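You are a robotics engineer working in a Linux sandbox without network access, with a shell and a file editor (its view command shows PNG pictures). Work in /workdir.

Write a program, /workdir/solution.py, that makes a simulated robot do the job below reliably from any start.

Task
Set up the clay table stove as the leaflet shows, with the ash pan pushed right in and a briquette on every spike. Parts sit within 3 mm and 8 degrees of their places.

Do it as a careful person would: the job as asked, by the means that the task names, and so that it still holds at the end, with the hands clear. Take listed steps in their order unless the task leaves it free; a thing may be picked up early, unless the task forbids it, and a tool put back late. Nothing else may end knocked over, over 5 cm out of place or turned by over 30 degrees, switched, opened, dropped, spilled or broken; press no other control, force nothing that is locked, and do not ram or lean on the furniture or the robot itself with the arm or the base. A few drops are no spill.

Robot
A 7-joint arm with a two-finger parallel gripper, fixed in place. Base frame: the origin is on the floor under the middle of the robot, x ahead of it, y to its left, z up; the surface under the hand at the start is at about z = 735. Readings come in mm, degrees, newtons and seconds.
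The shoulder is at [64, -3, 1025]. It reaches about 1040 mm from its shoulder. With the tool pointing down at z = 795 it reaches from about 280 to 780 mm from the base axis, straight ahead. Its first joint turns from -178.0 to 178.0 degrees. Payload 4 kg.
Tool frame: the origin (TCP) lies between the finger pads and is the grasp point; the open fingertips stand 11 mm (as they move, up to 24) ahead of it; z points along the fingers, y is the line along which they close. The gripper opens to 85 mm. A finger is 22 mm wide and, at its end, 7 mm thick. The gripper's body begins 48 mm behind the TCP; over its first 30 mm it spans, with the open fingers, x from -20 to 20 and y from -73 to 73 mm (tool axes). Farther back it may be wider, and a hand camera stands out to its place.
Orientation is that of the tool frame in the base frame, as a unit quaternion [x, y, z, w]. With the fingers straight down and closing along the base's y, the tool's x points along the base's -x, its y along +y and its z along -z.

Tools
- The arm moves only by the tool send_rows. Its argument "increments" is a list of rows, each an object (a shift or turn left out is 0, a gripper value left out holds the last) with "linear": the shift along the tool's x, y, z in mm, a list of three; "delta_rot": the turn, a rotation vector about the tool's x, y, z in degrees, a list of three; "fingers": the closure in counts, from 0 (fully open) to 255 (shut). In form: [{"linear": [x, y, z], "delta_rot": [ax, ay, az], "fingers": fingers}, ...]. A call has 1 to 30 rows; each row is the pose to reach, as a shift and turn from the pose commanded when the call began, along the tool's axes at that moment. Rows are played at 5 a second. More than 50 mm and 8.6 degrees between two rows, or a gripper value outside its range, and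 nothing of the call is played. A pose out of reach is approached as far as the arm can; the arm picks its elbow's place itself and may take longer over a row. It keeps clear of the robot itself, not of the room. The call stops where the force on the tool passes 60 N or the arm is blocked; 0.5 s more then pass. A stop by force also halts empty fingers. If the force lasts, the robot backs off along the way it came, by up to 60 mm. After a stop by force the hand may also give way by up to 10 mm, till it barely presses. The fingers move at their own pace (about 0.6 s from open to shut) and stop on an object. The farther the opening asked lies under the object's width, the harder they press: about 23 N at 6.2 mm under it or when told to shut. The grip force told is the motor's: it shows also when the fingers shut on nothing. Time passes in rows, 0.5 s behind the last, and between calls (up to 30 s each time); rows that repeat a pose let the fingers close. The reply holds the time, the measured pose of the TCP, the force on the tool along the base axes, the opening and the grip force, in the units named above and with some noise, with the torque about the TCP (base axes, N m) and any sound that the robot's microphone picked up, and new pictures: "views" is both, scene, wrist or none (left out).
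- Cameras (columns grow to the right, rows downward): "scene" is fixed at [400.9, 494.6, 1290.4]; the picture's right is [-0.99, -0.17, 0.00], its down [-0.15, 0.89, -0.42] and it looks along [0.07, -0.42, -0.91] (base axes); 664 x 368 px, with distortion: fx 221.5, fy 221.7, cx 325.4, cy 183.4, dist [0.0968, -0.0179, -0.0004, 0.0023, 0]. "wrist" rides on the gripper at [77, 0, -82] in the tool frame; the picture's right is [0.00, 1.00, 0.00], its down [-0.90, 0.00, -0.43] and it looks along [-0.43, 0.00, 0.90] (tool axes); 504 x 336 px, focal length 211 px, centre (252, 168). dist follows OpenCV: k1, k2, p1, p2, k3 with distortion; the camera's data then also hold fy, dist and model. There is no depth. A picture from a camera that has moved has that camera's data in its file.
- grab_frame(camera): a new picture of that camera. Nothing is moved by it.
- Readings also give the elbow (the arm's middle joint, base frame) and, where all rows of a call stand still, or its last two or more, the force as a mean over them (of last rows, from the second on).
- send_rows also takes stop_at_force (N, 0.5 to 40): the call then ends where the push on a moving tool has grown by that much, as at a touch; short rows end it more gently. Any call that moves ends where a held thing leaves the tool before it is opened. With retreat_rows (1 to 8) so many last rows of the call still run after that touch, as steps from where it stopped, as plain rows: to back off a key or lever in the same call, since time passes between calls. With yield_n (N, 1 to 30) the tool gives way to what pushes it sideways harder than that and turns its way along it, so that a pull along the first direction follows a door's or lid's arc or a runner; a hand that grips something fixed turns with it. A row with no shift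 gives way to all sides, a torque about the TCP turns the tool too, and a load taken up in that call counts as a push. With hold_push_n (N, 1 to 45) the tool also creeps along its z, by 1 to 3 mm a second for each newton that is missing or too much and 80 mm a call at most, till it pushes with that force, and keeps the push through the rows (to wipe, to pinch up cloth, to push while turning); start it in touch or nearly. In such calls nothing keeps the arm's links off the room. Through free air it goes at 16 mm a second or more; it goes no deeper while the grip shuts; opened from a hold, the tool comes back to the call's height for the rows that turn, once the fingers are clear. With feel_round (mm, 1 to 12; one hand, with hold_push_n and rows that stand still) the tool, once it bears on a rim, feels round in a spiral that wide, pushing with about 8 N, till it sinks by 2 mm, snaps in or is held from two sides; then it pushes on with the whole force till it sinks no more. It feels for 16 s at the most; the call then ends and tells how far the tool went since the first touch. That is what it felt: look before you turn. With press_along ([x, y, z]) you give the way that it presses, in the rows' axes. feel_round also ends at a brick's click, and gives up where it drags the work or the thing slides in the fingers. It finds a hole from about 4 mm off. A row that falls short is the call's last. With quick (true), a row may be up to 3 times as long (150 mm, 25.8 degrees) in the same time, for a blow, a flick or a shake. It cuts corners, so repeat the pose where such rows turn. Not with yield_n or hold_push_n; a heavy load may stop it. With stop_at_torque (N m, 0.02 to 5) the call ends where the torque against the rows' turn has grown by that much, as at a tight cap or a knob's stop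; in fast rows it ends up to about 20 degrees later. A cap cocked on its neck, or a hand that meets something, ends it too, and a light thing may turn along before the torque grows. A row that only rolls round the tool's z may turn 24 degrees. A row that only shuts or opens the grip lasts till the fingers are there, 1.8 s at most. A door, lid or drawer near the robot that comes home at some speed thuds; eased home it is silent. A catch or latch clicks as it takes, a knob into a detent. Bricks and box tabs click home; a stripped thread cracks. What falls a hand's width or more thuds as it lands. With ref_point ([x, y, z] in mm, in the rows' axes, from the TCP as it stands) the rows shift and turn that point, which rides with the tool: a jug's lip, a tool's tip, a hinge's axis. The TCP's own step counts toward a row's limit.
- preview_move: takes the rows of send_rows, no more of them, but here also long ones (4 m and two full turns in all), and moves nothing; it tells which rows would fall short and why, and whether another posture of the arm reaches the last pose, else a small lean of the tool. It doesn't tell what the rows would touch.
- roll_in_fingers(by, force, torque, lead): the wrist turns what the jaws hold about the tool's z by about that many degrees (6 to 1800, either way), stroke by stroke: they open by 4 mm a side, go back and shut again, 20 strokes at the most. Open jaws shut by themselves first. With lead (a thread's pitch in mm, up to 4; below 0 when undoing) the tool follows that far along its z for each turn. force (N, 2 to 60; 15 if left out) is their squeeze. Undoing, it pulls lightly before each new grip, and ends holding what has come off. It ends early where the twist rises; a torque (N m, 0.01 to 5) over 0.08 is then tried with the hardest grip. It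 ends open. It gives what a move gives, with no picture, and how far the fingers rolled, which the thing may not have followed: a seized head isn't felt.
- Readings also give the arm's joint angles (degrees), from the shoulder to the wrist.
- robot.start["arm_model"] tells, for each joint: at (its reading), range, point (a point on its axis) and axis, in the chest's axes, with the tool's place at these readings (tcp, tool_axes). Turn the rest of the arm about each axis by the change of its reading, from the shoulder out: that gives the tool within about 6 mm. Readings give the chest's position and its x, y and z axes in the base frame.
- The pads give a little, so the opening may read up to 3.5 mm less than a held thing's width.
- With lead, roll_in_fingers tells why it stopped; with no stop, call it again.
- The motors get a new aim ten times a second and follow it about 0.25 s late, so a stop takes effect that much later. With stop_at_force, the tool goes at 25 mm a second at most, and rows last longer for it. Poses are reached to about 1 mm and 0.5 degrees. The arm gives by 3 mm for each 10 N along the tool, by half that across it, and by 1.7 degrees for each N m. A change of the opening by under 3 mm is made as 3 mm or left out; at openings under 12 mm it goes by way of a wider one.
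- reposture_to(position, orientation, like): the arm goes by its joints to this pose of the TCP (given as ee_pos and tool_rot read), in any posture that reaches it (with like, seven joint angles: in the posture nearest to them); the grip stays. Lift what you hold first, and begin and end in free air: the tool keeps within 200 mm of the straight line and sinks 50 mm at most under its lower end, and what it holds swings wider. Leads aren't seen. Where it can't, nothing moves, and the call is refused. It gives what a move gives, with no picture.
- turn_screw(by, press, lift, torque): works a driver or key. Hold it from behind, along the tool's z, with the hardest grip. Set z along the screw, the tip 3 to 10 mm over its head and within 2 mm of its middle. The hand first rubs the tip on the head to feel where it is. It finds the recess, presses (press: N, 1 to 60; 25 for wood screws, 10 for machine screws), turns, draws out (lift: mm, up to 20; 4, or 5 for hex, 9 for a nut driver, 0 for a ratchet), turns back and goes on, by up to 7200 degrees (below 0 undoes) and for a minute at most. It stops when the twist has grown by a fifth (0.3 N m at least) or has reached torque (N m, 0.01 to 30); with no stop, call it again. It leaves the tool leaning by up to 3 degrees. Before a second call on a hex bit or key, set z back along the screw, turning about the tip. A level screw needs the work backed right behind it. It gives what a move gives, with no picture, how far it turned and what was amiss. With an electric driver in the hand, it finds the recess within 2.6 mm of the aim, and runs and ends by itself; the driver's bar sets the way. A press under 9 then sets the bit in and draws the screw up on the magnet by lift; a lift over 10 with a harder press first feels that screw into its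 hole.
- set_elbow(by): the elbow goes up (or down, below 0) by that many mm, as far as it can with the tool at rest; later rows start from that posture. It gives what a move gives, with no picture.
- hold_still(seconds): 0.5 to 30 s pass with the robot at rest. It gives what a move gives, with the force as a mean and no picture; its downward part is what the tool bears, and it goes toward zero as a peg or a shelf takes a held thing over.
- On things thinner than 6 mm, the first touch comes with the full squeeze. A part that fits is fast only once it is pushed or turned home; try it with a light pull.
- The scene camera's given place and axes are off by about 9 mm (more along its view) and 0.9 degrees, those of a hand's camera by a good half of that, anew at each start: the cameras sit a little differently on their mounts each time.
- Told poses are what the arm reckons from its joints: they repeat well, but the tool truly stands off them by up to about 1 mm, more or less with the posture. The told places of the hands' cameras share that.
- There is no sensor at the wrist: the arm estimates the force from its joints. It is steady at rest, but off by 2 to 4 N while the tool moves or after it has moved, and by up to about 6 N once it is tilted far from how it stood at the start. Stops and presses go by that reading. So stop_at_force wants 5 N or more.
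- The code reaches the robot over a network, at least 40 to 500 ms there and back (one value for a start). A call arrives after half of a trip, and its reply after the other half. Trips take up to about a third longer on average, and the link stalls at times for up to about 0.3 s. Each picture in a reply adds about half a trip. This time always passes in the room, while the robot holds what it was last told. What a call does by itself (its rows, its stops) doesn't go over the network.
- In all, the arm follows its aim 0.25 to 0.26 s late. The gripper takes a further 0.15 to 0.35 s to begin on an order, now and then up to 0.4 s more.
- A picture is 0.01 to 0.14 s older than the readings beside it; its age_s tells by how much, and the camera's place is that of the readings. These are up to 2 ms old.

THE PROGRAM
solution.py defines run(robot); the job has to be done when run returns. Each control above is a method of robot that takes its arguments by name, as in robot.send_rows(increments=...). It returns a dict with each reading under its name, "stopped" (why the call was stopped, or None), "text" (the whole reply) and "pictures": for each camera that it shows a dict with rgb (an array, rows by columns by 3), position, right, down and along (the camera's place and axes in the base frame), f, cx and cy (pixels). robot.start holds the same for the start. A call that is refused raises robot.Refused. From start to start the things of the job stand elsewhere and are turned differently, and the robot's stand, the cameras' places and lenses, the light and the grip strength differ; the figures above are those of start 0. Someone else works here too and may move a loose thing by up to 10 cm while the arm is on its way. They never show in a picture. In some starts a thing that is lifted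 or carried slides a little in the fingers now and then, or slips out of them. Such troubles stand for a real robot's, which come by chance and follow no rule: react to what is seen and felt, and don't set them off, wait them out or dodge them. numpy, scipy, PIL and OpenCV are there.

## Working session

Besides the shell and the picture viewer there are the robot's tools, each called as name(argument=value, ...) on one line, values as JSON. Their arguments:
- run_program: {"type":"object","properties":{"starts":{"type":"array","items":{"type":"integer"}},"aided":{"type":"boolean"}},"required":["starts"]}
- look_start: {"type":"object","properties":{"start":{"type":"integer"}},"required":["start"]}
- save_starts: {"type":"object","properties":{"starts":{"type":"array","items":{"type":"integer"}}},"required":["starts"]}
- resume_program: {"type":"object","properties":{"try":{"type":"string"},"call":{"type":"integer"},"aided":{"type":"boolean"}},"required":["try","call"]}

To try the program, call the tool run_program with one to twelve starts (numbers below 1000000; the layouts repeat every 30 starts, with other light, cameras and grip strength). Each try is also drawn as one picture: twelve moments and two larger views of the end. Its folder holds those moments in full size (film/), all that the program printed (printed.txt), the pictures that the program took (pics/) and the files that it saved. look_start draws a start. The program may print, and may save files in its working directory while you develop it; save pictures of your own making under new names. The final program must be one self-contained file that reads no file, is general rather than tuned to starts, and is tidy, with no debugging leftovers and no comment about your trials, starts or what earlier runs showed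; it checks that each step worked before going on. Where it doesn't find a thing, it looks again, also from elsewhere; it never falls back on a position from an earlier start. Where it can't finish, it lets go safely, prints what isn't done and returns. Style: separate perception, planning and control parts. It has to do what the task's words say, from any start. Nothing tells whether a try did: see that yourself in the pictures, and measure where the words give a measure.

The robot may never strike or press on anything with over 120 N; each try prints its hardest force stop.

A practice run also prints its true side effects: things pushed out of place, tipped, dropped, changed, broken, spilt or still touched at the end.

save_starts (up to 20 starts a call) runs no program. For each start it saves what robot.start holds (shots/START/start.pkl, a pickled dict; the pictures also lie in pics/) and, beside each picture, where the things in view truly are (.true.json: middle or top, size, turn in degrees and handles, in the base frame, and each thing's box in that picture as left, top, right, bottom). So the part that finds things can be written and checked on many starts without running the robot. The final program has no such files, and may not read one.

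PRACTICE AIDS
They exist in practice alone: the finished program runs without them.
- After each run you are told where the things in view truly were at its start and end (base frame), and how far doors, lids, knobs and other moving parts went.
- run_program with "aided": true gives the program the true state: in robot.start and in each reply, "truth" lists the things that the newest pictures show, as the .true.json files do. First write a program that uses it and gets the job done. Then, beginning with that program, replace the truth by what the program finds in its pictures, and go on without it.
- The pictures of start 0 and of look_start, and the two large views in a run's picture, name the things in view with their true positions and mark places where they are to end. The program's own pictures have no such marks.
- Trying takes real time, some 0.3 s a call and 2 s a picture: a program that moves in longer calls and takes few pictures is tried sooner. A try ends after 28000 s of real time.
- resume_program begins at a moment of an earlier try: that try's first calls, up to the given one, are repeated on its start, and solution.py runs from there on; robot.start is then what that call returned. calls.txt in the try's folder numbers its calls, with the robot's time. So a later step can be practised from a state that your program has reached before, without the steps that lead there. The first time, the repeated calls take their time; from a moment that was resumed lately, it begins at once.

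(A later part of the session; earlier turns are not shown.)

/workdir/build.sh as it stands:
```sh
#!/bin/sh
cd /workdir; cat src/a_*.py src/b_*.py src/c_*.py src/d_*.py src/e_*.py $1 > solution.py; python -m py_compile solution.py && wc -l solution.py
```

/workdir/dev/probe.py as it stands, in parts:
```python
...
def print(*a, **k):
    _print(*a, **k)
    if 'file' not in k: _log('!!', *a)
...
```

```bash
cd /workdir && ./build.sh && cmp solution.py old/solution_v6_final.py && grep -v "^      " runs/058_start326/log.txt | cut -c1-230 | sed -n 1,200p
```

```text
1879 solution.py
[   7.6 c1] straightened [43.8, 25.8, 0.7, 68.9, -0.3, 73.5, 0.5]
[  43.8 c16] straightened [5.6, 25.5, 1.8, 69.4, -0.8, 72.9, 0.6]
[  64.1 c24] found (v9) stove [670.9 143.8 801.1] tilt 0.1 yaw -0.0 sup 0.78/1642 
[  64.1 c24] plan ('ash pan', array([539.1, -39.8, 761.2]), 2.2, (array([0.4, 4.8, 0. ]), 89.88428125533082), -0.022462044569367012, 40)
[  86.4 c26] follow v10 True ash pan [539.1 -39.8 761.1] tilt 0.5 yaw 89.8 sup 0.78/79  ERR [-0.9 -0.8  1.1] tt 0
[ 105.0 c35] in hand v11 ash pan sup 0.76/65 slide [-0.   0.2  1.1] [ 0.  -0.4 -0.1] w 18.0  ERR [-1.7 -0.8 -0.5] tt 0
[ 105.0 c35]    drift [0. 0. 0.]
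[ 113.9 c38] in hand v12 ash pan sup 0.76/68 slide [ 0.4 -0.1  3.3] [ 0.  -2.2 -0.2] w 18.0  ERR [-1.8 -0.1 -0.8] tt 2
[ 113.9 c38]    drift [0. 0. 0.]
[ 132.4 c49] let go ash pan [581.9 143.9 772.3] [-0.1, -0.5, -0.7] [11.2, 41.9, -10.2, 99.3, 9.7, 41.7, -26.6]
[ 154.1 c61]   reply stopped in row 9: the force on the tool changed by as much as was asked; the commanded pose now lies on the row's line, as far along as the tool got [539.5, 142.8, 787.1] [-4.1, -1.1, 2.6] 18.0 stopped in row 
[ 175.7 c69] straightened [-4.6, 25.5, -0.2, 69.5, 0.0, 72.9, 0.4]
[ 188.9 c75]    drift [ 0.   0.3 -0. ]
[ 188.9 c75] seated v17 ash pan [631.9 142.8 772.7] tilt 0.1 yaw 0.0 sup 0.68/450 moved [ 0.1 -0.9  0.3]  ERR [-2.1 -0.2  0.7] tt 0
[ 188.9 c75]    drift [-0.   0.3 -0. ]
[ 188.9 c75] seated v17 ash pan [584.5 143.  772.4] tilt 0.5 yaw -0.2 sup 0.34/510 moved [ 2.6 -0.8  0. ]  ERR [-49.5   0.    0.4] tt 0
[ 188.9 c75]    errors ash pan [1.  0.1]
[ 188.9 c75] plan ('grate', array([700.6, -90.7, 777.1]), 0.0, (array([  0.1, -14.9,   0. ]), -0.004589470164560401), 29.98098263012341, 44)
[ 193.6 c77] follow v18 True grate [701.1 -90.6 776.8] tilt 0.1 yaw 30.1 sup 0.85/173  ERR [-0.9  0.4  0.8] tt 0
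[ 208.9 c86] in hand v19 grate sup 0.82/147 slide [ 0.1 -0.4  0.5] [-0.   0.1 -0. ] w 18.0  ERR [-1.3 -0.2  0.8] tt 0
[ 208.9 c86]    drift [0.8 1.1 0.1]
[ 213.2 c89] in hand v20 grate sup 0.84/149 slide [ 0.1  0.1 -0.1] [ 0.1 -0.1  0. ] w 18.0  ERR [-0.5  0.6  0.2] tt 0
[ 213.2 c89]    drift [0.6 0.8 0.1]
[ 225.2 c96] let go grate [672.  144.6 822.6] [-1.5, -1.2, -1.1] [12.6, 42.9, 3.2, 81.1, -10.2, 42.0, 26.1]
[ 241.0 c104]    drift [0.1 0.3 0.3]
[ 241.0 c104] seated v23 grate [671.2 144.5 822. ] tilt 0.3 yaw 0.0 sup 0.73/636 moved [ 0.3  0.7 -0.2]  ERR [-0.8 -0.5 -0. ] tt 0
[ 241.0 c104]    drift [0.1 0.3 0.3]
[ 241.0 c104] seated v23 grate [671.2 144.5 822.5] tilt 0.2 yaw 60.0 sup 0.73/636 moved [-0.8 -0.1 -0.1]  ERR [-0.8 -0.5  0.5] tt 0
[ 241.0 c104]    errors grate [0.7 0.2]
[ 241.0 c104] plan ('briquette', array([ 519.2, -175.7,  771.2]), 0.0, (array([ -0., -12.,   0.]), -16.478540351946805), -0.015405599342419994, 56.7)
[ 248.1 c106] follow v24 True briquette [ 519.6 -175.1  771.1] tilt 0.0 yaw 44.1 sup 0.87/61  ERR [-0.4  0.9  0.1] tt 0
[ 264.9 c115] in hand v25 briquette sup 0.88/45 slide [ 0.1 -0.2 -0.3] [-0.2  0.2 -0.1] w 34.3  ERR [0.2 0.4 0.2] tt 0
[ 264.9 c115]    drift [0.1 0.6 0.1]
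[ 270.4 c118] in hand v26 briquette sup 0.85/45 slide [ 0.2 -0.  -0.2] [-0.1 -0.2 -0. ] w 34.3  ERR [-0.9  0.7  0.5] tt 0
[ 270.4 c118]    drift [0.2 0.3 0.1]
[ 275.5 c120] let go briquette [725.2 144.8 822.5] [-1.4, -0.2, 2.1] [21.0, 52.7, 17.4, 62.8, -14.5, 55.2, -4.5]
[ 281.9 c124]    drift [-0.1  0.4  0.1]
[ 281.9 c124] seated v27 briquette [724.9 144.1 822. ] tilt 0.1 yaw -0.1 sup 0.78/61 moved [-0.2 -0.2 -0.1]  ERR [-1.1  0.1  0. ] tt 0
[ 281.9 c124]    errors briquette 1 [0.3 0.1]
[ 281.9 c124]    errors briquette 1 [0.3 0.1]
[ 281.9 c124] plan ('briquette', array([ 664. , -245.4,  771.1]), np.float64(1.2), (array([-0., -2.,  0.]), -36.944619558459706), 59.97909654360881, 56.7)
[ 289.3 c126] follow v28 True briquette [ 664.6 -245.5  771. ] tilt 0.0 yaw 22.2 sup 0.91/61  ERR [-0.4  0.5  0. ] tt 0
[ 307.6 c135] in hand v29 briquette sup 0.90/47 slide [-0.1 -0.  -0.3] [-0.1 -0.1  0. ] w 34.8  ERR [-0.7  0.2 -0.2] tt 0
[ 307.6 c135]    drift [ 0.1  0.3 -0. ]
[ 313.0 c138] in hand v30 briquette sup 0.85/47 slide [-0.  -0.   0.1] [-0.  -0.1  0. ] w 34.8  ERR [-0.8  0.6  0.3] tt 0
[ 313.0 c138]    drift [0.  0.4 0.1]
[ 318.2 c140] let go briquette [698.2 191.7 822.3] [-0.7, -0.3, 1.0] [17.0, 57.7, 4.0, 49.2, -5.7, 71.6, 46.8]
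[ 325.1 c144]    drift [-0.2  0.1  0.1]
[ 325.1 c144] seated v31 briquette [697.9 191.4 822. ] tilt 0.1 yaw 0.5 sup 0.68/61 moved [-0.1  0.3 -0. ]  ERR [-1.1  0.4  0. ] tt 0
[ 325.1 c144]    errors briquette 2 [0.4 0.5]
[ 325.1 c144]    errors briquette 2 [0.4 0.5]
[ 325.1 c144] plan ('briquette', array([ 594. , -245.2,  771.2]), np.float64(1.9), (array([-0., -2.,  0.]), -49.84887088359621), -60.01905043299443, 56.7)
[ 334.3 c146] follow v32 True briquette [ 594.7 -245.4  771.2] tilt 0.0 yaw 10.9 sup 0.89/61  ERR [-0.3  0.6  0.2] tt 0
[ 350.8 c155] in hand v33 briquette sup 0.96/47 slide [ 0.1 -0.2  0.1] [-0.1  0.1 -0.1] w 34.3  ERR [-0.4 -0.3 -0. ] tt 0
[ 350.8 c155]    drift [0.2 0.3 0.1]
[ 356.3 c158] in hand v34 briquette sup 0.86/47 slide [-0.1  0.  -0. ] [-0.1 -0.2 -0.1] w 34.3  ERR [-0.7  0.2 -0.4] tt 0
[ 356.3 c158]    drift [0.6 0.4 0.1]
[ 365.0 c163] let go briquette [698.8  98.3 822.3] [-1.8, -1.0, 3.0] [21.9, 57.3, 31.5, 55.3, -25.5, 72.4, -55.9]
[ 371.7 c167]    drift [0.4 0.4 0.1]
[ 371.7 c167] seated v35 briquette [698.4  97.8 822.1] tilt 0.1 yaw 0.4 sup 0.72/61 moved [ 0.4  0.3 -0.1]  ERR [-0.6 -0.2  0.1] tt 0
[ 371.7 c167]    errors briquette 3 [0.5 0.4]
[ 371.7 c167]    errors briquette 3 [0.5 0.4]
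[ 371.7 c167] plan ('briquette', array([ 587. , -180.8,  771.4]), np.float64(2.4), (array([-0., -2.,  0.]), -5.124333519082213), -60.01905043299443, 56.7)
[ 378.4 c169] follow v36 True briquette [ 587.5 -180.6  771.3] tilt 0.0 yaw -4.8 sup 0.93/61  ERR [-0.5  0.4  0.3] tt 0
[ 393.8 c177] in hand v37 briquette sup 0.95/45 slide [ 0.2 -0.2  0.2] [-0.1  0.4  0.1] w 34.3  ERR [-0.3 -0.2  0.2] tt 0
[ 393.8 c177]    drift [ 0.3  0.2 -0. ]
[ 399.2 c180] in hand v38 briquette sup 0.93/45 slide [ 0.1 -0.  -0.2] [-0. -0. -0.] w 34.3  ERR [-0.8 -0.3  0.3] tt 1
[ 399.2 c180]    drift [0.2 0.1 0. ]
[ 407.7 c185] let go briquette [644.5 191.7 822.1] [-2.6, -0.9, 2.2] [33.0, 53.2, 31.3, 64.4, -25.0, 68.3, -63.3]
[ 414.4 c189]    drift [ 0.5 -0.1 -0.1]
[ 414.4 c189] seated v39 briquette [644.  192.2 822.4] tilt 0.1 yaw -0.4 sup 0.87/61 moved [-0.1  1.1  0.2]  ERR [-1.   0.2  0.4] tt 0
[ 414.4 c189]    errors briquette 4 [1.1 0.4]
[ 414.4 c189]    errors briquette 4 [1.1 0.4]
[ 414.4 c189] plan ('briquette', array([ 524.2, -245.1,  771.1]), np.float64(1.1), (array([-0., -2.,  0.]), -0.33242862509389165), 59.97909654360881, 56.7)
[ 421.1 c191] follow v40 True briquette [ 524.6 -245.2  771. ] tilt 0.0 yaw 0.3 sup 0.92/61  ERR [-0.4  0.8 -0. ] tt 0
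[ 432.1 c199]   reply stopped in row 5: the held thing left the tool; the commanded pose is now the measured one [524.5, -245.1, 932.1] [-2.5, 0.9, -1.2] 0.9 stopped in row 5: the held thing left the tool; the commanded pose is no
[ 433.5 c199] !! briquette 5: a move was stopped (stopped in row 5: the held thing left the tool; the commanded pose is now the measured one)
[ 446.7 c204] straightened [4.6, 25.6, 0.5, 69.2, -0.1, 73.2, 0.3]
[ 473.4 c215] found (v46) stove [670.9 143.8 801.1] tilt 0.1 yaw -0.0 sup 0.78/1642 
[ 504.9 c221] straightened [-2.8, 25.7, 0.4, 69.0, -0.1, 73.3, 0.3]
[ 509.0 c223] settle v49 briquette [ 489.4 -209.7  765.7] tilt 88.0 yaw 37.5 sup 0.86/92 => briquette [ 489.  -210.5  762. ] tilt 89.4 yaw 36.9 sup 0.89/165 ERR [-1.   0.5  0. ] tt 90
[ 509.0 c223] plan ('briquette', array([ 733.3, -283.4,  771.4]), np.float64(2.0), (array([  0.4, -12.9,   0. ]), -50.97033340453986), 59.97652314962205, 56.7)
[ 514.8 c225] follow v50 True briquette [ 735.2 -284.   771.3] tilt 0.9 yaw 8.2 sup 0.80/61  ERR [ 0.2 -0.   0.3] tt 0
[ 533.2 c234] in hand v51 briquette sup 0.72/45 slide [-0.3 -0.2  0.8] [-0.1  1.  -0.3] w 34.3  ERR [-0.8  0.8  1.2] tt 2
[ 533.2 c234]    drift [-0.1  0.6 -0.1]
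[ 538.8 c237] in hand v52 briquette sup 0.78/45 slide [-0.3 -0.1  0.3] [ 0.   0.4 -0.1] w 34.3  ERR [-1.1  0.3  0.2] tt 1
[ 538.8 c237]    drift [0.2 0.6 0.1]
[ 547.3 c242] let go briquette [644.2  98.2 823. ] [-2.4, -1.1, 1.2] [-4.8, 45.9, -17.2, 78.3, 4.5, 50.8, 50.7]
[ 553.9 c246]    drift [-0.3  0.5 -0.2]
[ 553.9 c246] seated v53 briquette [644.3  97.  822.5] tilt 0.2 yaw 0.4 sup 0.78/61 moved [ 0.2 -0.5  0.3]  ERR [-0.7  0.   0.5] tt 0
[ 553.9 c246]    errors briquette 5 [0.7 0.5]
[ 553.9 c246]    errors briquette 5 [0.7 0.5]
[ 553.9 c246] plan None
[ 553.9 c246] plan ('briquette', array([ 489. , -210.5,  762. ]), np.float64(8.5), (array([ -0., -20.,   0.]), -53.08239418297138), -120.02456379195358, np.float64(59.99999632399967))
[ 563.0 c248] follow v54 True briquette [ 489.3 -211.   762.1] tilt 89.4 yaw 37.2 sup 0.81/65  ERR [-0.7 -0.   0.1] tt 90
[ 581.6 c257] in hand v55 briquette sup 0.74/56 slide [ 0.2 -0.2  0.2] [-0.   0.1  0. ] w 40.0  ERR [-0.5  0.6 -0.2] tt 17
[ 581.6 c257]    drift [0.2 0.4 0.1]
[ 589.6 c260] in hand v56 briquette sup 0.77/56 slide [-0. -0. -0.] [-0.1 -0.2 -0. ] w 40.0  ERR [ 0.4  1.2 -0.3] tt 16
[ 589.6 c260]    drift [0. 0. 0.]
[ 597.6 c265] let go briquette [ 568.7 -226.5  775.2] [-2.0, 0.0, -0.7] [-43.2, 65.1, 14.4, 74.0, -61.8, 82.6, -34.9]
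[ 631.8 c280] found (v62) stove [670.9 143.8 801.1] tilt 0.1 yaw -0.0 sup 0.78/1642 
[ 659.5 c286] settle v65 briquette [ 563.6 -233.5  771.1] tilt 0.0 yaw 31.8 sup 0.83/70 => briquette [ 564.2 -233.4  771. ] tilt 0.0 yaw 31.7 sup 0.87/160 ERR [-0.8  0.6  0. ] tt 0
[ 659.5 c286] plan ('briquette', array([ 564.2, -233.4,  771. ]), np.float64(1.0), (array([-0., -2.,  0.]), -28.2656267860585), -0.01956296573283219, 56.7)
[ 667.2 c288] straightened [-14.4, 25.7, 0.5, 69.0, -0.1, 73.3, 0.2]
[ 671.3 c290] follow v66 True briquette [ 564.2 -233.3  770.9] tilt 0.0 yaw 30.9 sup 0.92/61  ERR [-0.8  0.7 -0.1] tt 0
[ 687.9 c299] in hand v67 briquette sup 0.90/47 slide [ 0.1 -0.1  0.2] [-0.1  0.3  0. ] w 34.3  ERR [-0.4  0.3 -0.6] tt 0
[ 687.9 c299]    drift [ 0.4  0.3 -0.1]
[ 693.3 c302] in hand v68 briquette sup 0.90/47 slide [ 0.  -0.  -0.1] [-0.1 -0.3  0.1] w 34.3  ERR [-1.1 -0.2 -0.6] tt 0
[ 693.3 c302]    drift [ 0.3  0.2 -0.1]
[ 702.1 c307] let go briquette [617.6 144.4 822.1] [0.2, 1.2, 2.1] [13.3, 44.8, -2.5, 77.1, 2.7, 56.0, -17.2]
[ 708.8 c311]    drift [ 0.6  0.3 -0.2]
[ 708.8 c311] seated v69 briquette [617.2 144.2 822.5] tilt 0.1 yaw -0.4 sup 0.75/61 moved [ 0.1 -0.1  0.3]  ERR [-0.8  0.2  0.5] tt 0
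[ 708.8 c311]    errors briquette 6 [0.3 0.4]
[ 708.8 c311]    errors briquette 6 [0.3 0.4]
[ 708.8 c311] plan ('pan rest', array([506.7, 277.3, 758.7]), 0.0, (array([  0.2, -12. ,   0. ]), 29.986427945602383), 29.98070566380206, 46)
[ 714.5 c313] follow v70 True pan rest [507.7 278.2 758.7] tilt 0.2 yaw 0.2 sup 0.67/55  ERR [-0.3  0.2  0.7] tt 0
[ 731.1 c322] in hand v71 pan rest sup 0.83/37 slide [-0.1 -0.1 -1.1] [-0. -0. -0.] w 23.5  ERR [-0.7 -0.1  1.5] tt 0
[ 731.1 c322]    drift [ 0.2  0.3 -0. ]
[ 734.9 c325] in hand v72 pan rest sup 0.83/37 slide [ 0.1  0.1 -0.1] [-0.  0. -0.] w 23.5  ERR [ 0.1 -0.2  2.2] tt 0
[ 734.9 c325]    drift [ 0.1  0.3 -0. ]
[ 743.1 c330] let go pan rest [756.9 193.7 859.8] [-5.0, -1.4, 3.5] [9.7, 57.5, -12.3, 46.6, 8.2, 64.8, 12.0]
[ 750.3 c334]    drift [0.1 0.3 0. ]
[ 750.3 c334] seated v73 pan rest [756.  192.8 858. ] tilt 0.1 yaw -0.0 sup 0.74/56 moved [-0.7 -0.4  0. ]  ERR [-1.  -0.2  0. ] tt 0
[ 750.3 c334]    errors pan rest 1 [0.9 0. ]
[ 750.3 c334]    errors pan rest 1 [0.9 0. ]
[ 750.3 c334] plan ('pan rest', array([506.7, 221.3, 758.5]), 0.0, (array([  0.1, -11.9,   0. ]), 29.995485329802612), 29.98070566380206, 46)
[ 755.9 c336] follow v74 True pan rest [507.2 221.8 758.5] tilt 0.1 yaw 0.0 sup 0.73/56  ERR [-0.8 -0.2  0.5] tt 0
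[ 767.8 c342] in hand v75 pan rest sup 0.86/37 slide [-0.4 -0.1  0.6] [0.  0.1 0. ] w 23.5  ERR [-0.8  0.2  0.3] tt 0
[ 767.8 c342]    drift [ 0.3  0.2 -0.1]
[ 772.1 c345] in hand v76 pan rest sup 0.87/37 slide [-0.2 -0.1  0.3] [0. 0. 0.] w 23.5  ERR [-1.  -0.  -0.7] tt 1
[ 772.1 c345]    drift [ 0.1  0.3 -0.1]
[ 780.2 c350] let go pan rest [585.1 194.1 857.5] [-3.1, -0.6, 0.1] [11.3, 36.0, -12.0, 91.2, 7.6, 41.8, 4.6]
[ 786.8 c354]    drift [-0.2 -0.1 -0.1]
[ 786.8 c354] seated v77 pan rest [585.8 194.1 858.3] tilt 0.0 yaw -0.0 sup 0.75/56 moved [0.5 0.8 0.1]  ERR [-1.2  0.1  0.3] tt 0
[ 786.8 c354]    errors pan rest 2 [0.9 0. ]
[ 786.8 c354]    errors pan rest 2 [0.9 0. ]
[ 786.8 c354] plan ('pan rest', array([419.8, 377.5, 748.5]), 0.0, (array([  0.2, -11.9,   0. ]), 59.97561684048935), -0.01540559934242205, 46)
[ 791.8 c356] follow v78 True pan rest [419.8 379.2 748.4] tilt 0.2 yaw 0.3 sup 0.65/55  ERR [-1.2  0.2  0.4] tt 0
[ 810.4 c365] in hand v79 pan rest sup 0.88/39 slide [-0.5 -0.2  0.2] [-0.1  0.  -0.1] w 23.5  ERR [-1.2  0.1  0. ] tt 0
[ 810.4 c365]    drift [0.1 0.7 0.1]
[ 814.6 c368] in hand v80 pan rest sup 0.87/40 slide [-0.3  0.   0.5] [-0.   0.2 -0. ] w 23.5  ERR [-1.4  0.7 -0.4] tt 0
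[ 814.6 c368]    drift [-0.   0.5 -0. ]
[ 820.5 c371] let go pan rest [670.9  45.6 857.3] [-0.4, 1.1, 0.5] [2.6, 41.3, -3.2, 79.3, 3.8, 47.8, -7.4]
[ 826.6 c375]    drift [-0.2  0.5 -0. ]
[ 826.6 c375] seated v81 pan rest [671.5  45.2 858.2] tilt 0.1 yaw -0.0 sup 0.77/55 moved [0.5 0.4 0. ]  ERR [-0.5  0.2  0.2] tt 0
[ 826.6 c375]    errors pan rest 3 [0.6 0.1]
[ 826.6 c375]    errors pan rest 3 [0.6 0.1]
[ 841.9 c381] straightened [-4.6, 25.8, -0.1, 69.0, 0.1, 73.3, 0.3]
[ 858.6 c387]    drift [0.2 0.2 0.2]
[ 858.6 c387] seated v86 ash pan [631.7 142.9 772.6] tilt 0.1 yaw 0.0 sup 0.63/74 moved [-0.3  0.1 -0.1]  ERR [-2.3 -0.1  0.6] tt 0
[ 858.6 c387]    drift [0.2 0.2 0.2]
[ 858.6 c387] seated v86 grate [671.3 144.4 821.9] tilt 0.3 yaw -0.0 sup 0.71/662 moved [ 0.1 -0.1 -0. ]  ERR [-0.7 -0.6 -0.1] tt 0
[ 858.6 c387]    drift [0.2 0.2 0.2]
[ 858.6 c387] seated v86 briquette [724.3 144.2 822. ] tilt 0.1 yaw -0.3 sup 0.82/221 moved [-0.6  0.1  0. ]  ERR [-1.7  0.2  0. ] tt 0
[ 858.6 c387]    drift [0.2 0.2 0.2]
[ 858.6 c387] seated v86 briquette [697.8 191.3 822. ] tilt 0.1 yaw 0.1 sup 0.80/217 moved [-0.1 -0.1  0. ]  ERR [-1.2  0.3  0. ] tt 0
[ 858.6 c387]    drift [0.2 0.2 0.2]
[ 858.6 c387] seated v86 briquette [698.4  98.1 822. ] tilt 0.4 yaw 0.1 sup 0.81/245 moved [-0.   0.3 -0.1]  ERR [-0.6  0.1  0. ] tt 0
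[ 858.6 c387]    drift [0.2 0.2 0.2]
[ 858.6 c387] seated v86 briquette [643.9 192.2 822.2] tilt 0.1 yaw 0.3 sup 0.77/310 moved [-0.1  0.  -0.1]  ERR [-1.1  0.2  0.2] tt 0
[ 858.6 c387]    drift [0.2 0.2 0.2]
[ 858.6 c387] seated v86 briquette [643.9  97.2 822.5] tilt 0.4 yaw -0.2 sup 0.76/323 moved [-0.3  0.2 -0.1]  ERR [-1.1  0.2  0.5] tt 0
[ 858.6 c387]    drift [0.2 0.2 0.2]
[ 858.6 c387] seated v86 briquette [617.1 144.3 822.5] tilt 0.1 yaw -0.4 sup 0.75/341 moved [-0.1  0.1 -0. ]  ERR [-0.9  0.3  0.5] tt 0
[ 858.6 c387]    drift [0.2 0.2 0.2]
[ 858.6 c387] seated v86 pan rest [756.1 193.3 857.7] tilt 0.1 yaw -0.0 sup 0.74/168 moved [ 0.1  0.4 -0.3]  ERR [-0.9  0.3 -0.3] tt 0
[ 858.6 c387]    drift [0.2 0.2 0.2]
[ 858.6 c387] seated v86 pan rest [585.4 193.9 858.1] tilt 0.2 yaw -0.0 sup 0.66/244 moved [-0.4 -0.2 -0.1]  ERR [-1.6 -0.1  0.1] tt 0
[ 858.6 c387]    drift [0.2 0.2 0.2]
[ 858.6 c387] seated v86 pan rest [671.1  45.  858.2] tilt 0.3 yaw 0.0 sup 0.70/198 moved [-0.3 -0.2 -0.1]  ERR [-0.9 -0.   0.2] tt 0
[ 858.6 c387] plan ('grill pan', array([645.4, 507.2, 773.9]), 0.4, (array([-14.8,   0.3,   0. ]), 85.18079545842619), 89.98585355818125, 17)
[ 869.9 c390] follow v87 True grill pan [646.3 507.5 774.2] tilt 0.3 yaw 85.1 sup 0.75/260  ERR [-0.7 -0.5 -0.8] tt 0
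[ 890.5 c400] in hand v88 grill pan sup 0.62/156 slide [ 0.1 -2.8 14.5] [ 4.  -0.  -0.2] w 6.4  ERR [-1.8  0.3 -0.6] tt 5
[ 899.6 c404] in hand v89 grill pan sup 0.64/160 slide [-0.1  0.   0.8] [-0.1  0.   0.1] w 6.8  ERR [-1.1  0.  -1.1] tt 0
[ 899.6 c404]    drift [0. 0. 0.]
[ 903.0 c406] in hand v90 grill pan sup 0.65/160 slide [-0.1 -0.   0.1] [0.  0.  0.1] w 6.8  ERR [-0.4  0.2 -0.9] tt 0
[ 903.0 c406]    drift [0. 0. 0.]
[ 912.8 c413] let go grill pan [671.4 143.6 900.3] [-2.1, 1.6, -3.8] [23.7, 24.5, 4.8, 107.8, 8.7, 29.5, 63.6]
[ 929.3 c421]    drift [0. 0. 0.]
[ 929.3 c421] seated v93 grill pan [671.4 144.3 899.7] tilt 0.2 yaw 90.2 sup 0.86/1050 moved [ 0.3  0.5 -0.4]  ERR [-1.6  0.3 -1.3] tt 0
[ 929.3 c421]    drift [0. 0. 0.]
[ 929.3 c421] seated v93 grill pan [671.4 144.3 899.7] tilt 0.2 yaw 90.2 sup 0.86/1050 moved [-0.   0.7 -0.6]  ERR [-1.6  0.3 -1.3] tt 0
[ 929.3 c421]    pan: seen - nominal (towards grip, across, up) [ -0.6  -1.1 -17.1] seen - left [ 0.2 -0.8 -0.6] nominal tilt [ 4.7  0.1 57.1]
[ 929.3 c421]    errors grill pan [0.7 0.3]
[ 929.3 c421] !! The stove is set up.
[ 931.7 c422] end 70.475053557
```

```bash
cd /workdir && sed -n 232,256p runs/057_start326/calls.txt | tr '\n' ';'; echo; sed -n 396,416p runs/057_start326/calls.txt | tr '\n' ';'; cat > solution.py <<'EOF'
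def run(robot):
    r = robot.send_rows(increments=[{"linear": [0, 0, 0]}], views="both")
    print(r["t"], r["ee_pos"], r["contact_force"], r["opening"])
    for t in r["truth"]:
        print(t["name"], t["centre"], t["yaw"], t.get("tilt"))
EOF
```

```text
232 519.0 s send_rows;233 519.9 s send_rows;234 521.2 s send_rows;235 522.3 s send_rows;236 523.5 s send_rows;237 524.6 s send_rows;238 527.5 s send_rows;239 529.4 s send_rows;240 531.1 s send_rows;241 536.9 s send_rows;242 537.8 s send_rows;243 539.7 s send_rows;244 542.9 s send_rows;245 543.8 s send_rows;246 546.4 s send_rows;247 547.5 s send_rows;248 548.5 s send_rows;249 549.8 s send_rows;250 551.0 s send_rows;251 552.1 s send_rows;252 553.3 s send_rows;253 555.1 s send_rows;254 556.3 s send_rows;255 557.2 s send_rows;256 558.6 s send_rows;
396 847.1 s send_rows;397 850.5 s send_rows;398 852.2 s send_rows;399 854.4 s send_rows;400 856.1 s send_rows;401 857.1 s send_rows;402 859.8 s send_rows;403 860.8 s send_rows;404 864.9 s send_rows;405 865.8 s send_rows;406 868.2 s send_rows;407 872.1 s reposture_to;408 877.1 s send_rows;409 878.0 s send_rows;410 882.5 s send_rows;411 883.4 s send_rows;412 887.9 s send_rows;413 888.9 s send_rows;414 893.6 s send_rows;415 894.6 s send_rows;416 895.9 s send_rows;
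```

resume_program(try="057_start326", call=249, aided=true)

```text
start 326: the program ran to its end; ended at 551 s after 1 calls; force stops 0; side effects: mk coal2 is still touched; picture: runs/059_start326/film.png
truly, at the start (base frame, mm): ash pan middle [540.0, -39.0, 760.0], turned 0.0 degrees; spiked grate middle [702.0, -91.0, 776.0], turned -60.0 degrees; short charcoal briquette middle [525.0, -246.0, 771.0], turned -90.0 degrees; short charcoal briquette middle [595.0, -246.0, 771.0], turned -79.0 degrees; short charcoal briquette middle [665.0, -246.0, 771.0], turned -68.0 degrees; short charcoal briquette middle [735.0, -284.0, 771.0], turned 98.0 degrees; short charcoal briquette middle [520.0, -176.0, 771.0], turned -46.0 degrees; short charcoal briquette middle [588.0, -181.0, 771.0], turned -35.0 degrees; pan rest middle [421.0, 379.0, 748.0], turned -87.0 degrees; pan rest middle [508.0, 278.0, 758.0], turned -90.0 degrees; pan rest middle [508.0, 222.0, 758.0], turned -90.0 degrees; domed grill pan middle [647.0, 508.0, 775.0], turned -95.0 degrees; clay table stove middle [672.0, 144.0, 801.0], turned -90.0 degrees; stove kit board middle [640.0, 144.0, 748.0], turned -90.0 degrees
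truly, at the end (base frame, mm): ash pan middle [633.0, 144.0, 772.0], turned -90.0 degrees; spiked grate middle [672.0, 144.0, 822.0], turned -30.0 degrees; short charcoal briquette middle [645.0, 192.0, 822.0], turned -150.0 degrees; short charcoal briquette middle [698.0, 191.0, 822.0], turned 30.0 degrees; short charcoal briquette middle [641.0, 92.0, 845.0], turned 30.0 degrees; short charcoal briquette middle [735.0, -284.0, 771.0], turned 99.0 degrees; short charcoal briquette middle [726.0, 145.0, 822.0], turned -30.0 degrees; short charcoal briquette middle [698.0, 97.0, 822.0], turned -90.0 degrees; pan rest middle [421.0, 379.0, 748.0], turned -87.0 degrees; pan rest middle [508.0, 278.0, 758.0], turned -90.0 degrees; pan rest middle [508.0, 222.0, 758.0], turned -90.0 degrees; domed grill pan middle [647.0, 508.0, 775.0], turned -95.0 degrees; clay table stove middle [672.0, 144.0, 801.0], turned -90.0 degrees; stove kit board middle [640.0, 144.0, 748.0], turned -90.0 degrees; stove leaflet middle [920.0, -186.0, 868.0], turned -90.0 degrees
550.8 [641.2, 93.6, 872.3] [-1.6, -0.8, 0.6] 34.3
ash pan [633.0, 144.0, 772.0] -90.0 0
spiked grate [672.0, 144.0, 822.0] -30.0 0
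short charcoal briquette [645.0, 192.0, 822.0] -150.0 0
short charcoal briquette [698.0, 191.0, 822.0] 30.0 0
short charcoal briquette [641.0, 92.0, 845.0] 30.0 6
short charcoal briquette [735.0, -284.0, 771.0] 99.0 0
short charcoal briquette [726.0, 145.0, 822.0] -30.0 0
short charcoal briquette [698.0, 97.0, 822.0] -90.0 0
pan rest [421.0, 379.0, 748.0] -87.0 0
pan rest [508.0, 278.0, 758.0] -90.0 0
pan rest [508.0, 222.0, 758.0] -90.0 0
domed grill pan [647.0, 508.0, 775.0] -95.0 0
clay table stove [672.0, 144.0, 801.0] -90.0 0
stove kit board [640.0, 144.0, 748.0] -90.0 0
stove leaflet [920.0, -186.0, 868.0] -90.0 0
```

resume_program(try="057_start326", call=411, aided=true)

```text
start 326: the program ran to its end; ended at 886 s after 1 calls; force stops 0; side effects: none; picture: runs/060_start326/film.png
truly, at the start (base frame, mm): ash pan middle [540.0, -39.0, 760.0], turned 0.0 degrees; spiked grate middle [702.0, -91.0, 776.0], turned -60.0 degrees; short charcoal briquette middle [525.0, -246.0, 771.0], turned -90.0 degrees; short charcoal briquette middle [595.0, -246.0, 771.0], turned -79.0 degrees; short charcoal briquette middle [665.0, -246.0, 771.0], turned -68.0 degrees; short charcoal briquette middle [735.0, -284.0, 771.0], turned 98.0 degrees; short charcoal briquette middle [520.0, -176.0, 771.0], turned -46.0 degrees; short charcoal briquette middle [588.0, -181.0, 771.0], turned -35.0 degrees; pan rest middle [421.0, 379.0, 748.0], turned -87.0 degrees; pan rest middle [508.0, 278.0, 758.0], turned -90.0 degrees; pan rest middle [508.0, 222.0, 758.0], turned -90.0 degrees; domed grill pan middle [647.0, 508.0, 775.0], turned -95.0 degrees; clay table stove middle [672.0, 144.0, 801.0], turned -90.0 degrees; stove kit board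 middle [640.0, 144.0, 748.0], turned -90.0 degrees
truly, at the end (base frame, mm): ash pan middle [633.0, 144.0, 772.0], turned -90.0 degrees; spiked grate middle [670.0, 142.0, 822.0], turned -30.0 degrees; short charcoal briquette middle [644.0, 190.0, 822.0], turned -151.0 degrees; short charcoal briquette middle [697.0, 189.0, 822.0], turned 30.0 degrees; short charcoal briquette middle [644.0, 96.0, 822.0], turned 29.0 degrees; short charcoal briquette middle [616.0, 144.0, 822.0], turned 150.0 degrees; short charcoal briquette middle [724.0, 142.0, 822.0], turned -31.0 degrees; short charcoal briquette middle [697.0, 95.0, 822.0], turned -90.0 degrees; pan rest middle [462.0, 384.0, 747.0], turned -91.0 degrees; pan rest middle [503.0, 300.0, 757.0], turned -153.0 degrees; pan rest middle [586.0, 193.0, 858.0], turned -92.0 degrees; domed grill pan middle [647.0, 508.0, 775.0], turned -95.0 degrees; clay table stove middle [672.0, 144.0, 801.0], turned -90.0 degrees; stove kit board middle [640.0, 144.0, 748.0], turned -90.0 degrees; stove leaflet middle [920.0, -186.0, 868.0], turned -90.0 degrees
885.2 [632.1, 137.3, 933.5] [-3.2, 1.1, -2.9] 85.1
ash pan [633.0, 144.0, 772.0] -90.0 0
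spiked grate [670.0, 142.0, 822.0] -30.0 0
short charcoal briquette [644.0, 190.0, 822.0] -151.0 0
short charcoal briquette [697.0, 189.0, 822.0] 30.0 0
short charcoal briquette [644.0, 96.0, 822.0] 29.0 0
short charcoal briquette [616.0, 144.0, 822.0] 150.0 0
short charcoal briquette [724.0, 142.0, 822.0] -31.0 0
short charcoal briquette [697.0, 95.0, 822.0] -90.0 0
pan rest [462.0, 384.0, 747.0] -91.0 89
pan rest [503.0, 300.0, 757.0] -153.0 90
pan rest [586.0, 193.0, 858.0] -92.0 0
domed grill pan [647.0, 508.0, 775.0] -95.0 0
clay table stove [672.0, 144.0, 801.0] -90.0 0
stove kit board [640.0, 144.0, 748.0] -90.0 0
stove leaflet [920.0, -186.0, 868.0] -90.0 0
```

```bash
cd /workdir && ./build.sh && cmp solution.py old/solution_v6_final.py
```

```text
1879 solution.py
```

```bash
cd /workdir && sed -n 1,394p src/c_perception.py
```

```text
# =============================================================================
# Perception
# =============================================================================

class Camera:
    """The hand camera's place on the tool, shared by all its pictures so that it can be refined later."""

    def __init__(self, picture, tool):
        told = shift(*picture["position"])
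        axes = np.array([picture["right"], picture["down"], picture["along"]]).T
        told[:3, :3] = Rotation.from_matrix(axes).as_matrix()
        self.told = self.mount = inverse(tool) @ told


class View:
    """A picture of the hand camera, with the hand as it stood."""

    def __init__(self, picture, tool, opening, camera):
        self.image = picture["rgb"].astype(np.float32)
        self.focal, self.middle = picture["f"], np.array([picture["cx"], picture["cy"]]) - 0.5
        self.size = np.array(self.image.shape[1::-1])
        self.camera = camera
        self.hand = Thing(fingers_shape(round(opening)), tool)
        steps = np.diff(cv2.blur(self.image, (1, 3)), axis=1)
        self.grain = max(0.6, float(np.percentile(np.sqrt((steps ** 2).mean(2)), 35)))

    @property
    def pose(self):
        return self.hand.pose @ self.camera.mount

    def project(self, points):
        seen = apply(inverse(self.pose), points)
        return seen[:, :2] / np.maximum(seen[:, 2:], 1.0) * self.focal + self.middle

    def shows(self, points, thing, blockers):
        """Which points of the thing are in the picture and not hidden by the hand or the blockers."""
        pixels, eye = self.project(points), origin(self.pose)
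        shown = ((pixels > 3) & (pixels < self.size - 4)).all(1)
        sight = thing.centre - eye
        for blocker, shrink in [(self.hand, -1.0)] + [(blocker, 0.4) for blocker in blockers]:
            offset = blocker.centre - eye
            miss = offset - sight * np.clip(offset @ sight / (sight @ sight), 0, 1)
            if shown.any() and np.linalg.norm(miss) < blocker.shape.radius + thing.shape.radius:
                local = inverse(blocker.pose)
                shown[shown] = ~blocker.shape.hides(apply(local, points[shown]), apply(local, eye), shrink)
        return shown

    def sample(self, pixels):
        pixels = pixels.astype(np.float32)
        return cv2.remap(self.image, pixels[..., 0], pixels[..., 1], cv2.INTER_CUBIC, borderMode=cv2.BORDER_REPLICATE)

    def nearest_edges(self, pixels, normals, span):
        """For each pixel, the offset along its normal of the likeliest edge, and how distinct that is (0 to 1)."""
        offsets = np.arange(-span - 1, span + 1.01, 0.5)
        probes = pixels[:, None] + offsets[:, None] * normals[:, None]
        along = (normals[:, ::-1] * [-1, 1])[:, None]
        profiles = sum(self.sample(probes + k * along) for k in (-1, 0, 1)) / 3
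        slope = np.sqrt(((profiles[:, 2:] - profiles[:, :-2]) ** 2).mean(2))
        peaks = (slope[:, 1:-1] >= slope[:, :-2]) & (slope[:, 1:-1] > slope[:, 2:])
        offsets = offsets[2:-2]
        merit = peaks * np.sqrt(slope[:, 1:-1]) * np.exp(-0.85 * (offsets / span) ** 2)
        best, rows = merit.argmax(1), np.arange(len(pixels))
        before, peak, after = (slope[rows, best + k] for k in range(3))
        offset = offsets[best] + 0.25 * (before - after) / np.minimum(before - 2 * peak + after, -1e-6)
        distinct = np.clip((peak / self.grain - 1.5) / 3, 0, 1) * peaks[rows, best]
        return np.clip(offset, -span - 1, span + 1), distinct

    def match(self, thing, others, span):
        """Pairs the thing's visible contours with edges in the picture."""
        contours = thing.shape.contours(apply(inverse(thing.pose), origin(self.pose)))
        points, directions = apply(thing.pose, contours[:, :3]), contours[:, 3:] @ thing.pose[:3, :3].T
        shown = self.shows(points, thing, [thing, *others])
        if not shown.any():
            return None
        points, pixels = points[shown], self.project(points[shown])
        tangents = self.project(points + 0.1 * directions[shown]) - pixels
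        normals = tangents[:, ::-1] * [-1, 1] / np.linalg.norm(tangents, axis=1, keepdims=True).clip(1e-9)
        offsets, distinct = self.nearest_edges(pixels, normals, span)
        seen = apply(inverse(self.pose), points)
        slopes = np.c_[normals, -(normals * seen[:, :2]).sum(1) / seen[:, 2]] * self.focal / seen[:, 2:]
        return Match(points, slopes @ self.pose[:3, :3].T, offsets, distinct)

    def _blank(self, mask, corners):
        cv2.fillConvexPoly(mask, cv2.convexHull(self.project(corners).clip(-4000, 4000).astype(np.int32)), 0)

    def overhead(self, height, area):
        """The picture as a map of the level plane at that height, and where that map is valid."""
        plane = np.array([[area.cell, 0, area.LOW[0]], [0, area.cell, area.LOW[1]], [0, 0, height], [0, 0, 1]])
        lens = np.array([[self.focal, 0, self.middle[0]], [0, self.focal, self.middle[1]], [0, 0, 1]])
        warp = lens @ (inverse(self.pose) @ plane)[:3]
        free = np.ones(self.image.shape[:2], np.uint8)
        for solid in self.hand.shape.solids:
            self._blank(free, apply(self.hand.pose, solid))
        free = cv2.erode(free, np.ones((9, 9), np.uint8), borderValue=0)
        for thing in area.screens:
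            self._blank(free, thing.corners[thing.corners[:, 2] > height])
        flags = cv2.INTER_LINEAR | cv2.WARP_INVERSE_MAP
        return (cv2.warpPerspective(self.image, warp, area.size, flags=flags),
                cv2.warpPerspective(free, warp, area.size, flags=flags))


@dataclass
class Match:
    """Contour points, how their pixels move across the edge per mm, and where the picture has that edge."""
    points: np.ndarray
    slopes: np.ndarray
    offsets: np.ndarray
    distinct: np.ndarray

    def rows(self, frame):
        """How the pixels move with a shift and a turn of the points in that frame."""
        slopes, arms = self.slopes @ frame[:3, :3], apply(inverse(frame), self.points)
        return np.c_[slopes, np.radians(np.cross(arms, slopes))]


def robust_step(rows, matches, span, spread, taken):
    """The step that best explains the matches, outliers aside, with the total kept near zero by `spread`."""
    rows, stiffness = np.vstack(rows), (0.6 / np.maximum(spread, 1e-4)) ** 2
    offsets = np.concatenate([match.offsets for match in matches])
    weights = np.concatenate([match.distinct for match in matches])
    step = np.zeros(len(spread))
    for _ in range(5):
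        weighted = rows.T * weights / (1 + (4 * (offsets - rows @ step) / span) ** 2)
        step = np.linalg.solve(weighted @ rows + np.diag(stiffness), weighted @ offsets - stiffness * taken)
    return step


def small_motion(step):
    return shift(*step[:3]) @ turn(*step[3:])


WIDE_SPANS, NEAR_SPANS = (8, 6, 4, 3, 2, 1.5, 1.5), (4, 3, 2, 1.5, 1.5)
ON_A_SURFACE = (10, 10, 0.2, 0.05, 0.05, 10)
IN_A_SEAT = (3, 3, 0.3, 0.3, 0.3, 3)
UNTURNED = (5, 3, 0.3, 0.01, 0.01, 0.01)
UPRIGHT_ANYWHERE = (10, 10, 10, 0.05, 0.05, 10)
ANY_WAY = (10, 10, 10, 10, 10, 10)

# Shares of a contour that a picture must confirm. Mirroring steel and black on black show only faintly.
ABSENT, FAINT, BELIEVED, CONFIRMED = 0.33, 0.46, 0.53, 0.6


def fit(thing, views, others, spread, spans=NEAR_SPANS, frame=None):
    """The thing moved so that its contours meet the pictures' edges.

    `spread` tells how far it may shift and turn along the axes of `frame` (the base's, at its middle).
    """
    frame = shift(*thing.centre) if frame is None else frame
    fitted, taken = Thing(thing.shape, thing.pose), np.zeros(6)
    for span in spans:
        matches = [match for view in views if (match := view.match(fitted, others, span))]
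        if not matches:
            break
        taken += robust_step([match.rows(frame) for match in matches], matches, span, spread, taken)
        fitted.pose = frame @ small_motion(taken) @ inverse(frame) @ thing.pose
    return rated(fitted, views, others)


def rated(thing, views, others):
    """Notes how many of the thing's contour points are in view, and the share that the pictures confirm."""
    matches = [match for view in views if (match := view.match(thing, others, 1.5))]
    votes = [match.distinct * np.exp(-(match.offsets / 0.8) ** 2) for match in matches]
    thing.shown = sum(map(len, votes))
    thing.support = float(np.concatenate(votes).mean()) if thing.shown >= 20 else 0.0
    return thing


def evidence(thing):
    return (thing.support - 0.4) * math.sqrt(thing.shown)


def colours(points, thing, views, others):
    """The colours in which the views show these points of the thing's own frame."""
    points = apply(thing.pose, points)
    pixels = [(view, view.project(points[view.shows(points, thing, others)])) for view in views]
    return np.vstack([np.ones((1, 3))] + [view.sample(seen[None])[0] for view, seen in pixels if len(seen)])


def off_colour(thing, views, others, grey):
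    """How far a briquette is from looking black, or a pan rest from looking like steel; 0 where it does."""
    seen = colours(0.6 * thing.shape.corners + 0.4 * thing.shape.centre, thing, views, others)
    light = np.percentile(seen.max(1), 80)
    tint = min(np.percentile(np.ptp(shades, axis=1) / (shades.max(1) + 15), 70) for shades in (seen, seen / grey))
    return max(0.0, tint - 0.2) + max(0.0, light - 120 if thing.shape is BRIQUETTE else 110 - light) / 400


def lacks_handle(pan, views, others):
    """How far the ash pan's handle, which tells its two ends apart, is from being seen; 0 where it is."""
    handle = fit(Thing(ASH_PAN_HANDLE, pan.pose), views, others, (0.7, 0.7, 0.7, 0.01, 0.01, 0.01), (2, 1.5))
    return max(0.0, FAINT - handle.support) / 2 if handle.shown >= 20 else 0.0


def likelier(expected, unexpected):
    """The expected fit, unless the other one is clearly better. Few contour points make for a weak case."""
    margin = 0.04 + 0.8 / math.sqrt(max(unexpected.shown, 1))
    return unexpected if unexpected.support > max(expected.support, ABSENT) + margin else expected


def calibrate(camera, stove, views, level=None):
    """Refines the camera's mount together with the stove's pose, from views of the stove from several sides.

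    The stove is held near the told `level`, as far as the pictures allow.
    """
    if level is not None:
        stove = Thing(STOVE, raised(stove.pose, np.clip(level - stove.pose[2, 3], -5, 5)))
    frame = shift(*stove.centre)
    spread = np.array([20, 20, 10 if level is None else 0.3, 0.05, 0.05, 5, 6, 6, 6, 1, 1, 1])

    def assume(taken):
        camera.mount = camera.told @ small_motion(taken[6:])
        return Thing(STOVE, frame @ small_motion(taken[:6]) @ inverse(frame) @ stove.pose)

    def refined(taken):
        for span in (12, 10, 8, *WIDE_SPANS):
            guess = assume(taken)
            pairs = [(match, view.pose) for view in views if (match := view.match(guess, [], span))]
            rows = [np.c_[match.rows(frame), -match.rows(eye)] for match, eye in pairs]
            if rows:
                matches = [match for match, _ in pairs]
                taken = taken + robust_step(rows, matches, span, spread * (1.5 / span) ** 2, taken)
        return taken

    starts = [np.zeros(12), *(side * 7 * np.eye(12)[axis] for axis in (6, 7, 8) for side in (1, -1))]
    best = max(map(refined, starts), key=lambda taken: evidence(rated(assume(taken), views, [])))
    return rated(assume(best), views, [])


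class EdgeMap:
    """Edge directions of some views, laid out on level planes, in which outlines are looked for.

    A view has no say about places that one of the `screens` hides from it.
    """

    LOW, HIGH = np.array([250.0, -500.0]), np.array([1000.0, 900.0])

    def __init__(self, views, screens=(), cell=2.0):
        self.views, self.screens, self.cell = views, screens, cell
        self.size = tuple(fft.next_fast_len(int(length / cell)) for length in self.HIGH - self.LOW)
        self.layers = {}

    def _layer(self, height):
        if height not in self.layers:
            total, cover = 0.0, 0.0
            for view in self.views:
                image, valid = view.overhead(height, self)
                image = cv2.GaussianBlur(image, (0, 0), 0.8)
                dx, dy = (cv2.Sobel(image, cv2.CV_32F, *order, scale=1 / 8) for order in ((1, 0), (0, 1)))
                doubled = (dx * dx - dy * dy).mean(2) + 2j * (dx * dy).mean(2)
                total = total + valid * doubled / ((dx * dx + dy * dy).mean(2) + (2.5 * view.grain) ** 2)
                cover = cover + valid
            self.layers[height] = fft.fft2((total / (cover + 0.5)).astype(np.complex64))
        return self.layers[height]

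    def _agreement(self, samples):
        """How well the edges fit these samples of level contours, for every shift of them across the map."""
        heights = np.round(samples[:, 2] / 3) * 3
        spectrum, count = 0.0, 0
        for height in np.unique(heights):
            chosen = samples[heights == height]
            if len(chosen) >= 0.15 * len(samples):
                stencil = np.zeros(self.size[::-1], np.complex64)
                column, row = np.round(chosen[:, :2] / self.cell).astype(int).T
                directions = chosen[:, 3] + 1j * chosen[:, 4]
                np.add.at(stencil, (row % self.size[1], column % self.size[0]), -directions ** 2)
                spectrum = spectrum + self._layer(height) * fft.fft2(stencil).conj()
                count += len(chosen)
        return fft.ifft2(spectrum).real / count

    def _likeness(self, shape, pose):
        """How well the shape's outline from above fits. Edges must run both ways, so that long lines don't count."""
        eye = apply(inverse(pose), [0.0, 0.0, 1e4])
        contours = shape.contours(eye)
        contours = contours[~shape.hides(contours[:, :3] + 1.5 * pose[2, :3], eye, -0.1)]
        samples = np.c_[apply(pose, contours[:, :3]), contours[:, 3:] @ pose[:3, :3].T]
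        level, lengthwise = np.abs(samples[:, 5]) < 0.4, np.abs(contours[:, 3]) > 0.7
        first, second = (self._agreement(samples[level & way]) for way in (lengthwise, ~lengthwise))
        return np.sqrt(first.clip(0) * second.clip(0))

    def propose(self, shape, poses, count, occupants=()):
        """The best vacant places for the shape, each in the best of the given poses (which stand at x = y = 0)."""
        best, choice = np.full(self.size[::-1], -1.0), np.zeros(self.size[::-1], int)
        for index, pose in enumerate(poses):
            likeness = self._likeness(shape, pose)
            choice[likeness > best] = index
            best = np.maximum(best, likeness)
        for corners in (thing.corners for thing in occupants):
            footprint = corners[corners[:, 2] < corners[:, 2].min() + 5, :2]
            cv2.fillConvexPoly(best, cv2.convexHull(((footprint - self.LOW) / self.cell).astype(np.int32)), -1.0)
        proposals = []
        for _ in range(count):
            row, column = np.unravel_index(best.argmax(), best.shape)
            place = self.LOW + self.cell * np.array([column, row])
            proposals.append(Thing(shape, shift(*place) @ poses[choice[row, column]]))
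            cv2.circle(best, (int(column), int(row)), int(16 / self.cell), -1.0, -1)
        return proposals


UPRIGHT, ON_ITS_SIDE, UPSIDE_DOWN = turn(), turn(x=90), turn(x=180)

# For each part: the ways it can lie, each with the turns about the vertical that are worth trying.
ATTITUDES = {
    GRILL_PAN: [(UPRIGHT, [0])],
    GRATE: [(UPRIGHT, range(0, 60, 4))],
    ASH_PAN: [(UPRIGHT, range(0, 360, 4))],
    BRIQUETTE: [(UPRIGHT, range(0, 60, 12)), (ON_ITS_SIDE, range(0, 180, 10))],
    REST: [(UPRIGHT, [0]), (UPSIDE_DOWN, [0]), (ON_ITS_SIDE, range(0, 180, 15))],
}


def resting(shape, orientation, level):
    """The pose with that orientation in which the shape lies on the level, centred over x = y = 0."""
    middle, lowest = apply(orientation, shape.centre), apply(orientation, shape.corners)[:, 2].min()
    return shift(-middle[0], -middle[1], level - lowest) @ orientation


def turned(thing, rotation):
    """The thing turned about its middle, along its own axes."""
    return Thing(thing.shape, thing.pose @ shift(*thing.shape.centre) @ rotation @ shift(*-thing.shape.centre))


def standing(thing):
    """A briquette, which is alike at both ends, with its upper end as its top."""
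    if thing.shape is BRIQUETTE and tilt(thing.pose) > 90:
        return replace(thing, pose=turned(thing, UPSIDE_DOWN).pose)
    return thing


def is_pegged(thing, holder):
    """Whether a small thing stands on one of the holder's spikes or pins."""
    place = apply(inverse(holder.pose), thing.centre)[:2]
    on_a_peg = any(math.dist(place, peg) < 5 for peg in PEGS.get(holder.shape, ()))
    return on_a_peg and thing.shape.is_small and abs(wrap(tilt(thing.pose), 180)) < 20


def with_socket_found(rest, views, others):
    """The pan rest with its socket at the end where the views show it."""
    ways = [rest, replace(rest, pose=turned(rest, UPSIDE_DOWN).pose)]
    sockets = [fit(Thing(REST_SOCKET, way.pose), views, others, (0.5, 0.5, 0.5, 1, 1, 1), (2, 1.5)) for way in ways]
    return ways[int(np.argmax([socket.support if socket.shown >= 20 else BELIEVED for socket in sockets]))]


def with_handles_found(pan, views, others):
    """The grill pan, turned until the slots in its dome meet the pictures, then slot by slot until its handles do."""
    starts = [turned(pan, turn(z=share * SLOT_PITCH)) for share in (0, 1 / 3, -1 / 3)]
    pan = max((fit(start, views, others, IN_A_SEAT) for start in starts), key=evidence)
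    ways = [turned(pan, turn(z=angle)) for angle in range(0, 180, SLOT_PITCH)]
    best = max(ways, key=lambda way: evidence(rated(Thing(PAN_HANDLES, way.pose), views, others)))
    return rated(best, views, others)


def facings(stove, views):
    """The stove, fitted once for each way that its six-sided mouth can face."""
    return [fit(Thing(STOVE, stove.pose @ turn(z=angle)), views, [], UPRIGHT_ANYWHERE) for angle in range(0, 360, 60)]


def find_stove(views, level):
    """The stove's rough pose in all its facings, from whichever view shows it best: the views need not agree."""
    poses = [shift(z=level) @ turn(z=angle) for angle in range(0, 180, 6)]
    fits = {fit(stove, [view], [], UPRIGHT_ANYWHERE, WIDE_SPANS): view
            for view in views for stove in EdgeMap([view], cell=3.0).propose(STOVE, poses, 2)}
    best = max(fits, key=evidence)
    return facings(best, [fits[best]])


# How parts give in the fingers: the spread of a fit along the tool's axes.
SITTING_FAST = (0.6, 0.5, 1.2, 0.3, 0.6, 0.5)
DROOPING = {GRILL_PAN: (0.6, 0.3, 1.2, 2, 0.02, 0.3), ASH_PAN: (0.6, 0.3, 1.2, 0.1, 3, 0.3)}


def find_in_hand(shape, grasp, view, others):
    """A held thing as the view shows it. `grasp` is its pose in the tool frame as last known."""
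    pads = view.hand.pose @ shift(z=12)
    spread = DROOPING.get(shape, SITTING_FAST)
    axis = heading(90 * round(bearing(apply(grasp, shape.centre)) / 90) - 90)

    def droops(angles):
        return [turn(*angle * axis) for angle in angles] if shape in DROOPING else [turn()]

    def best(asides, depths, turns):
        starts = [Thing(shape, pads @ shift(x=aside, z=depth) @ rotation @ shift(z=-12) @ grasp)
                  for aside, depth, rotation in itertools.product(asides, depths, turns)]
        return max((fit(start, [view], others, spread, WIDE_SPANS[1:], pads) for start in starts), key=evidence)

    slight = droops(range(-4, 9, 2))
    found = likelier(best([0], [0], slight), best([0], (-4, 4, 8, 12, 16), slight))
    if found.support < BELIEVED and shape in DROOPING:
        found = likelier(found, best([0], (0, 5, 10), droops(range(10, 31, 2))))
    if found.support < FAINT:
        found = likelier(found, best((-10, -5, 0, 5, 10), (-5, 0, 6, 12), [turn(y=y) for y in range(-20, 21, 10)]))
    return found
```

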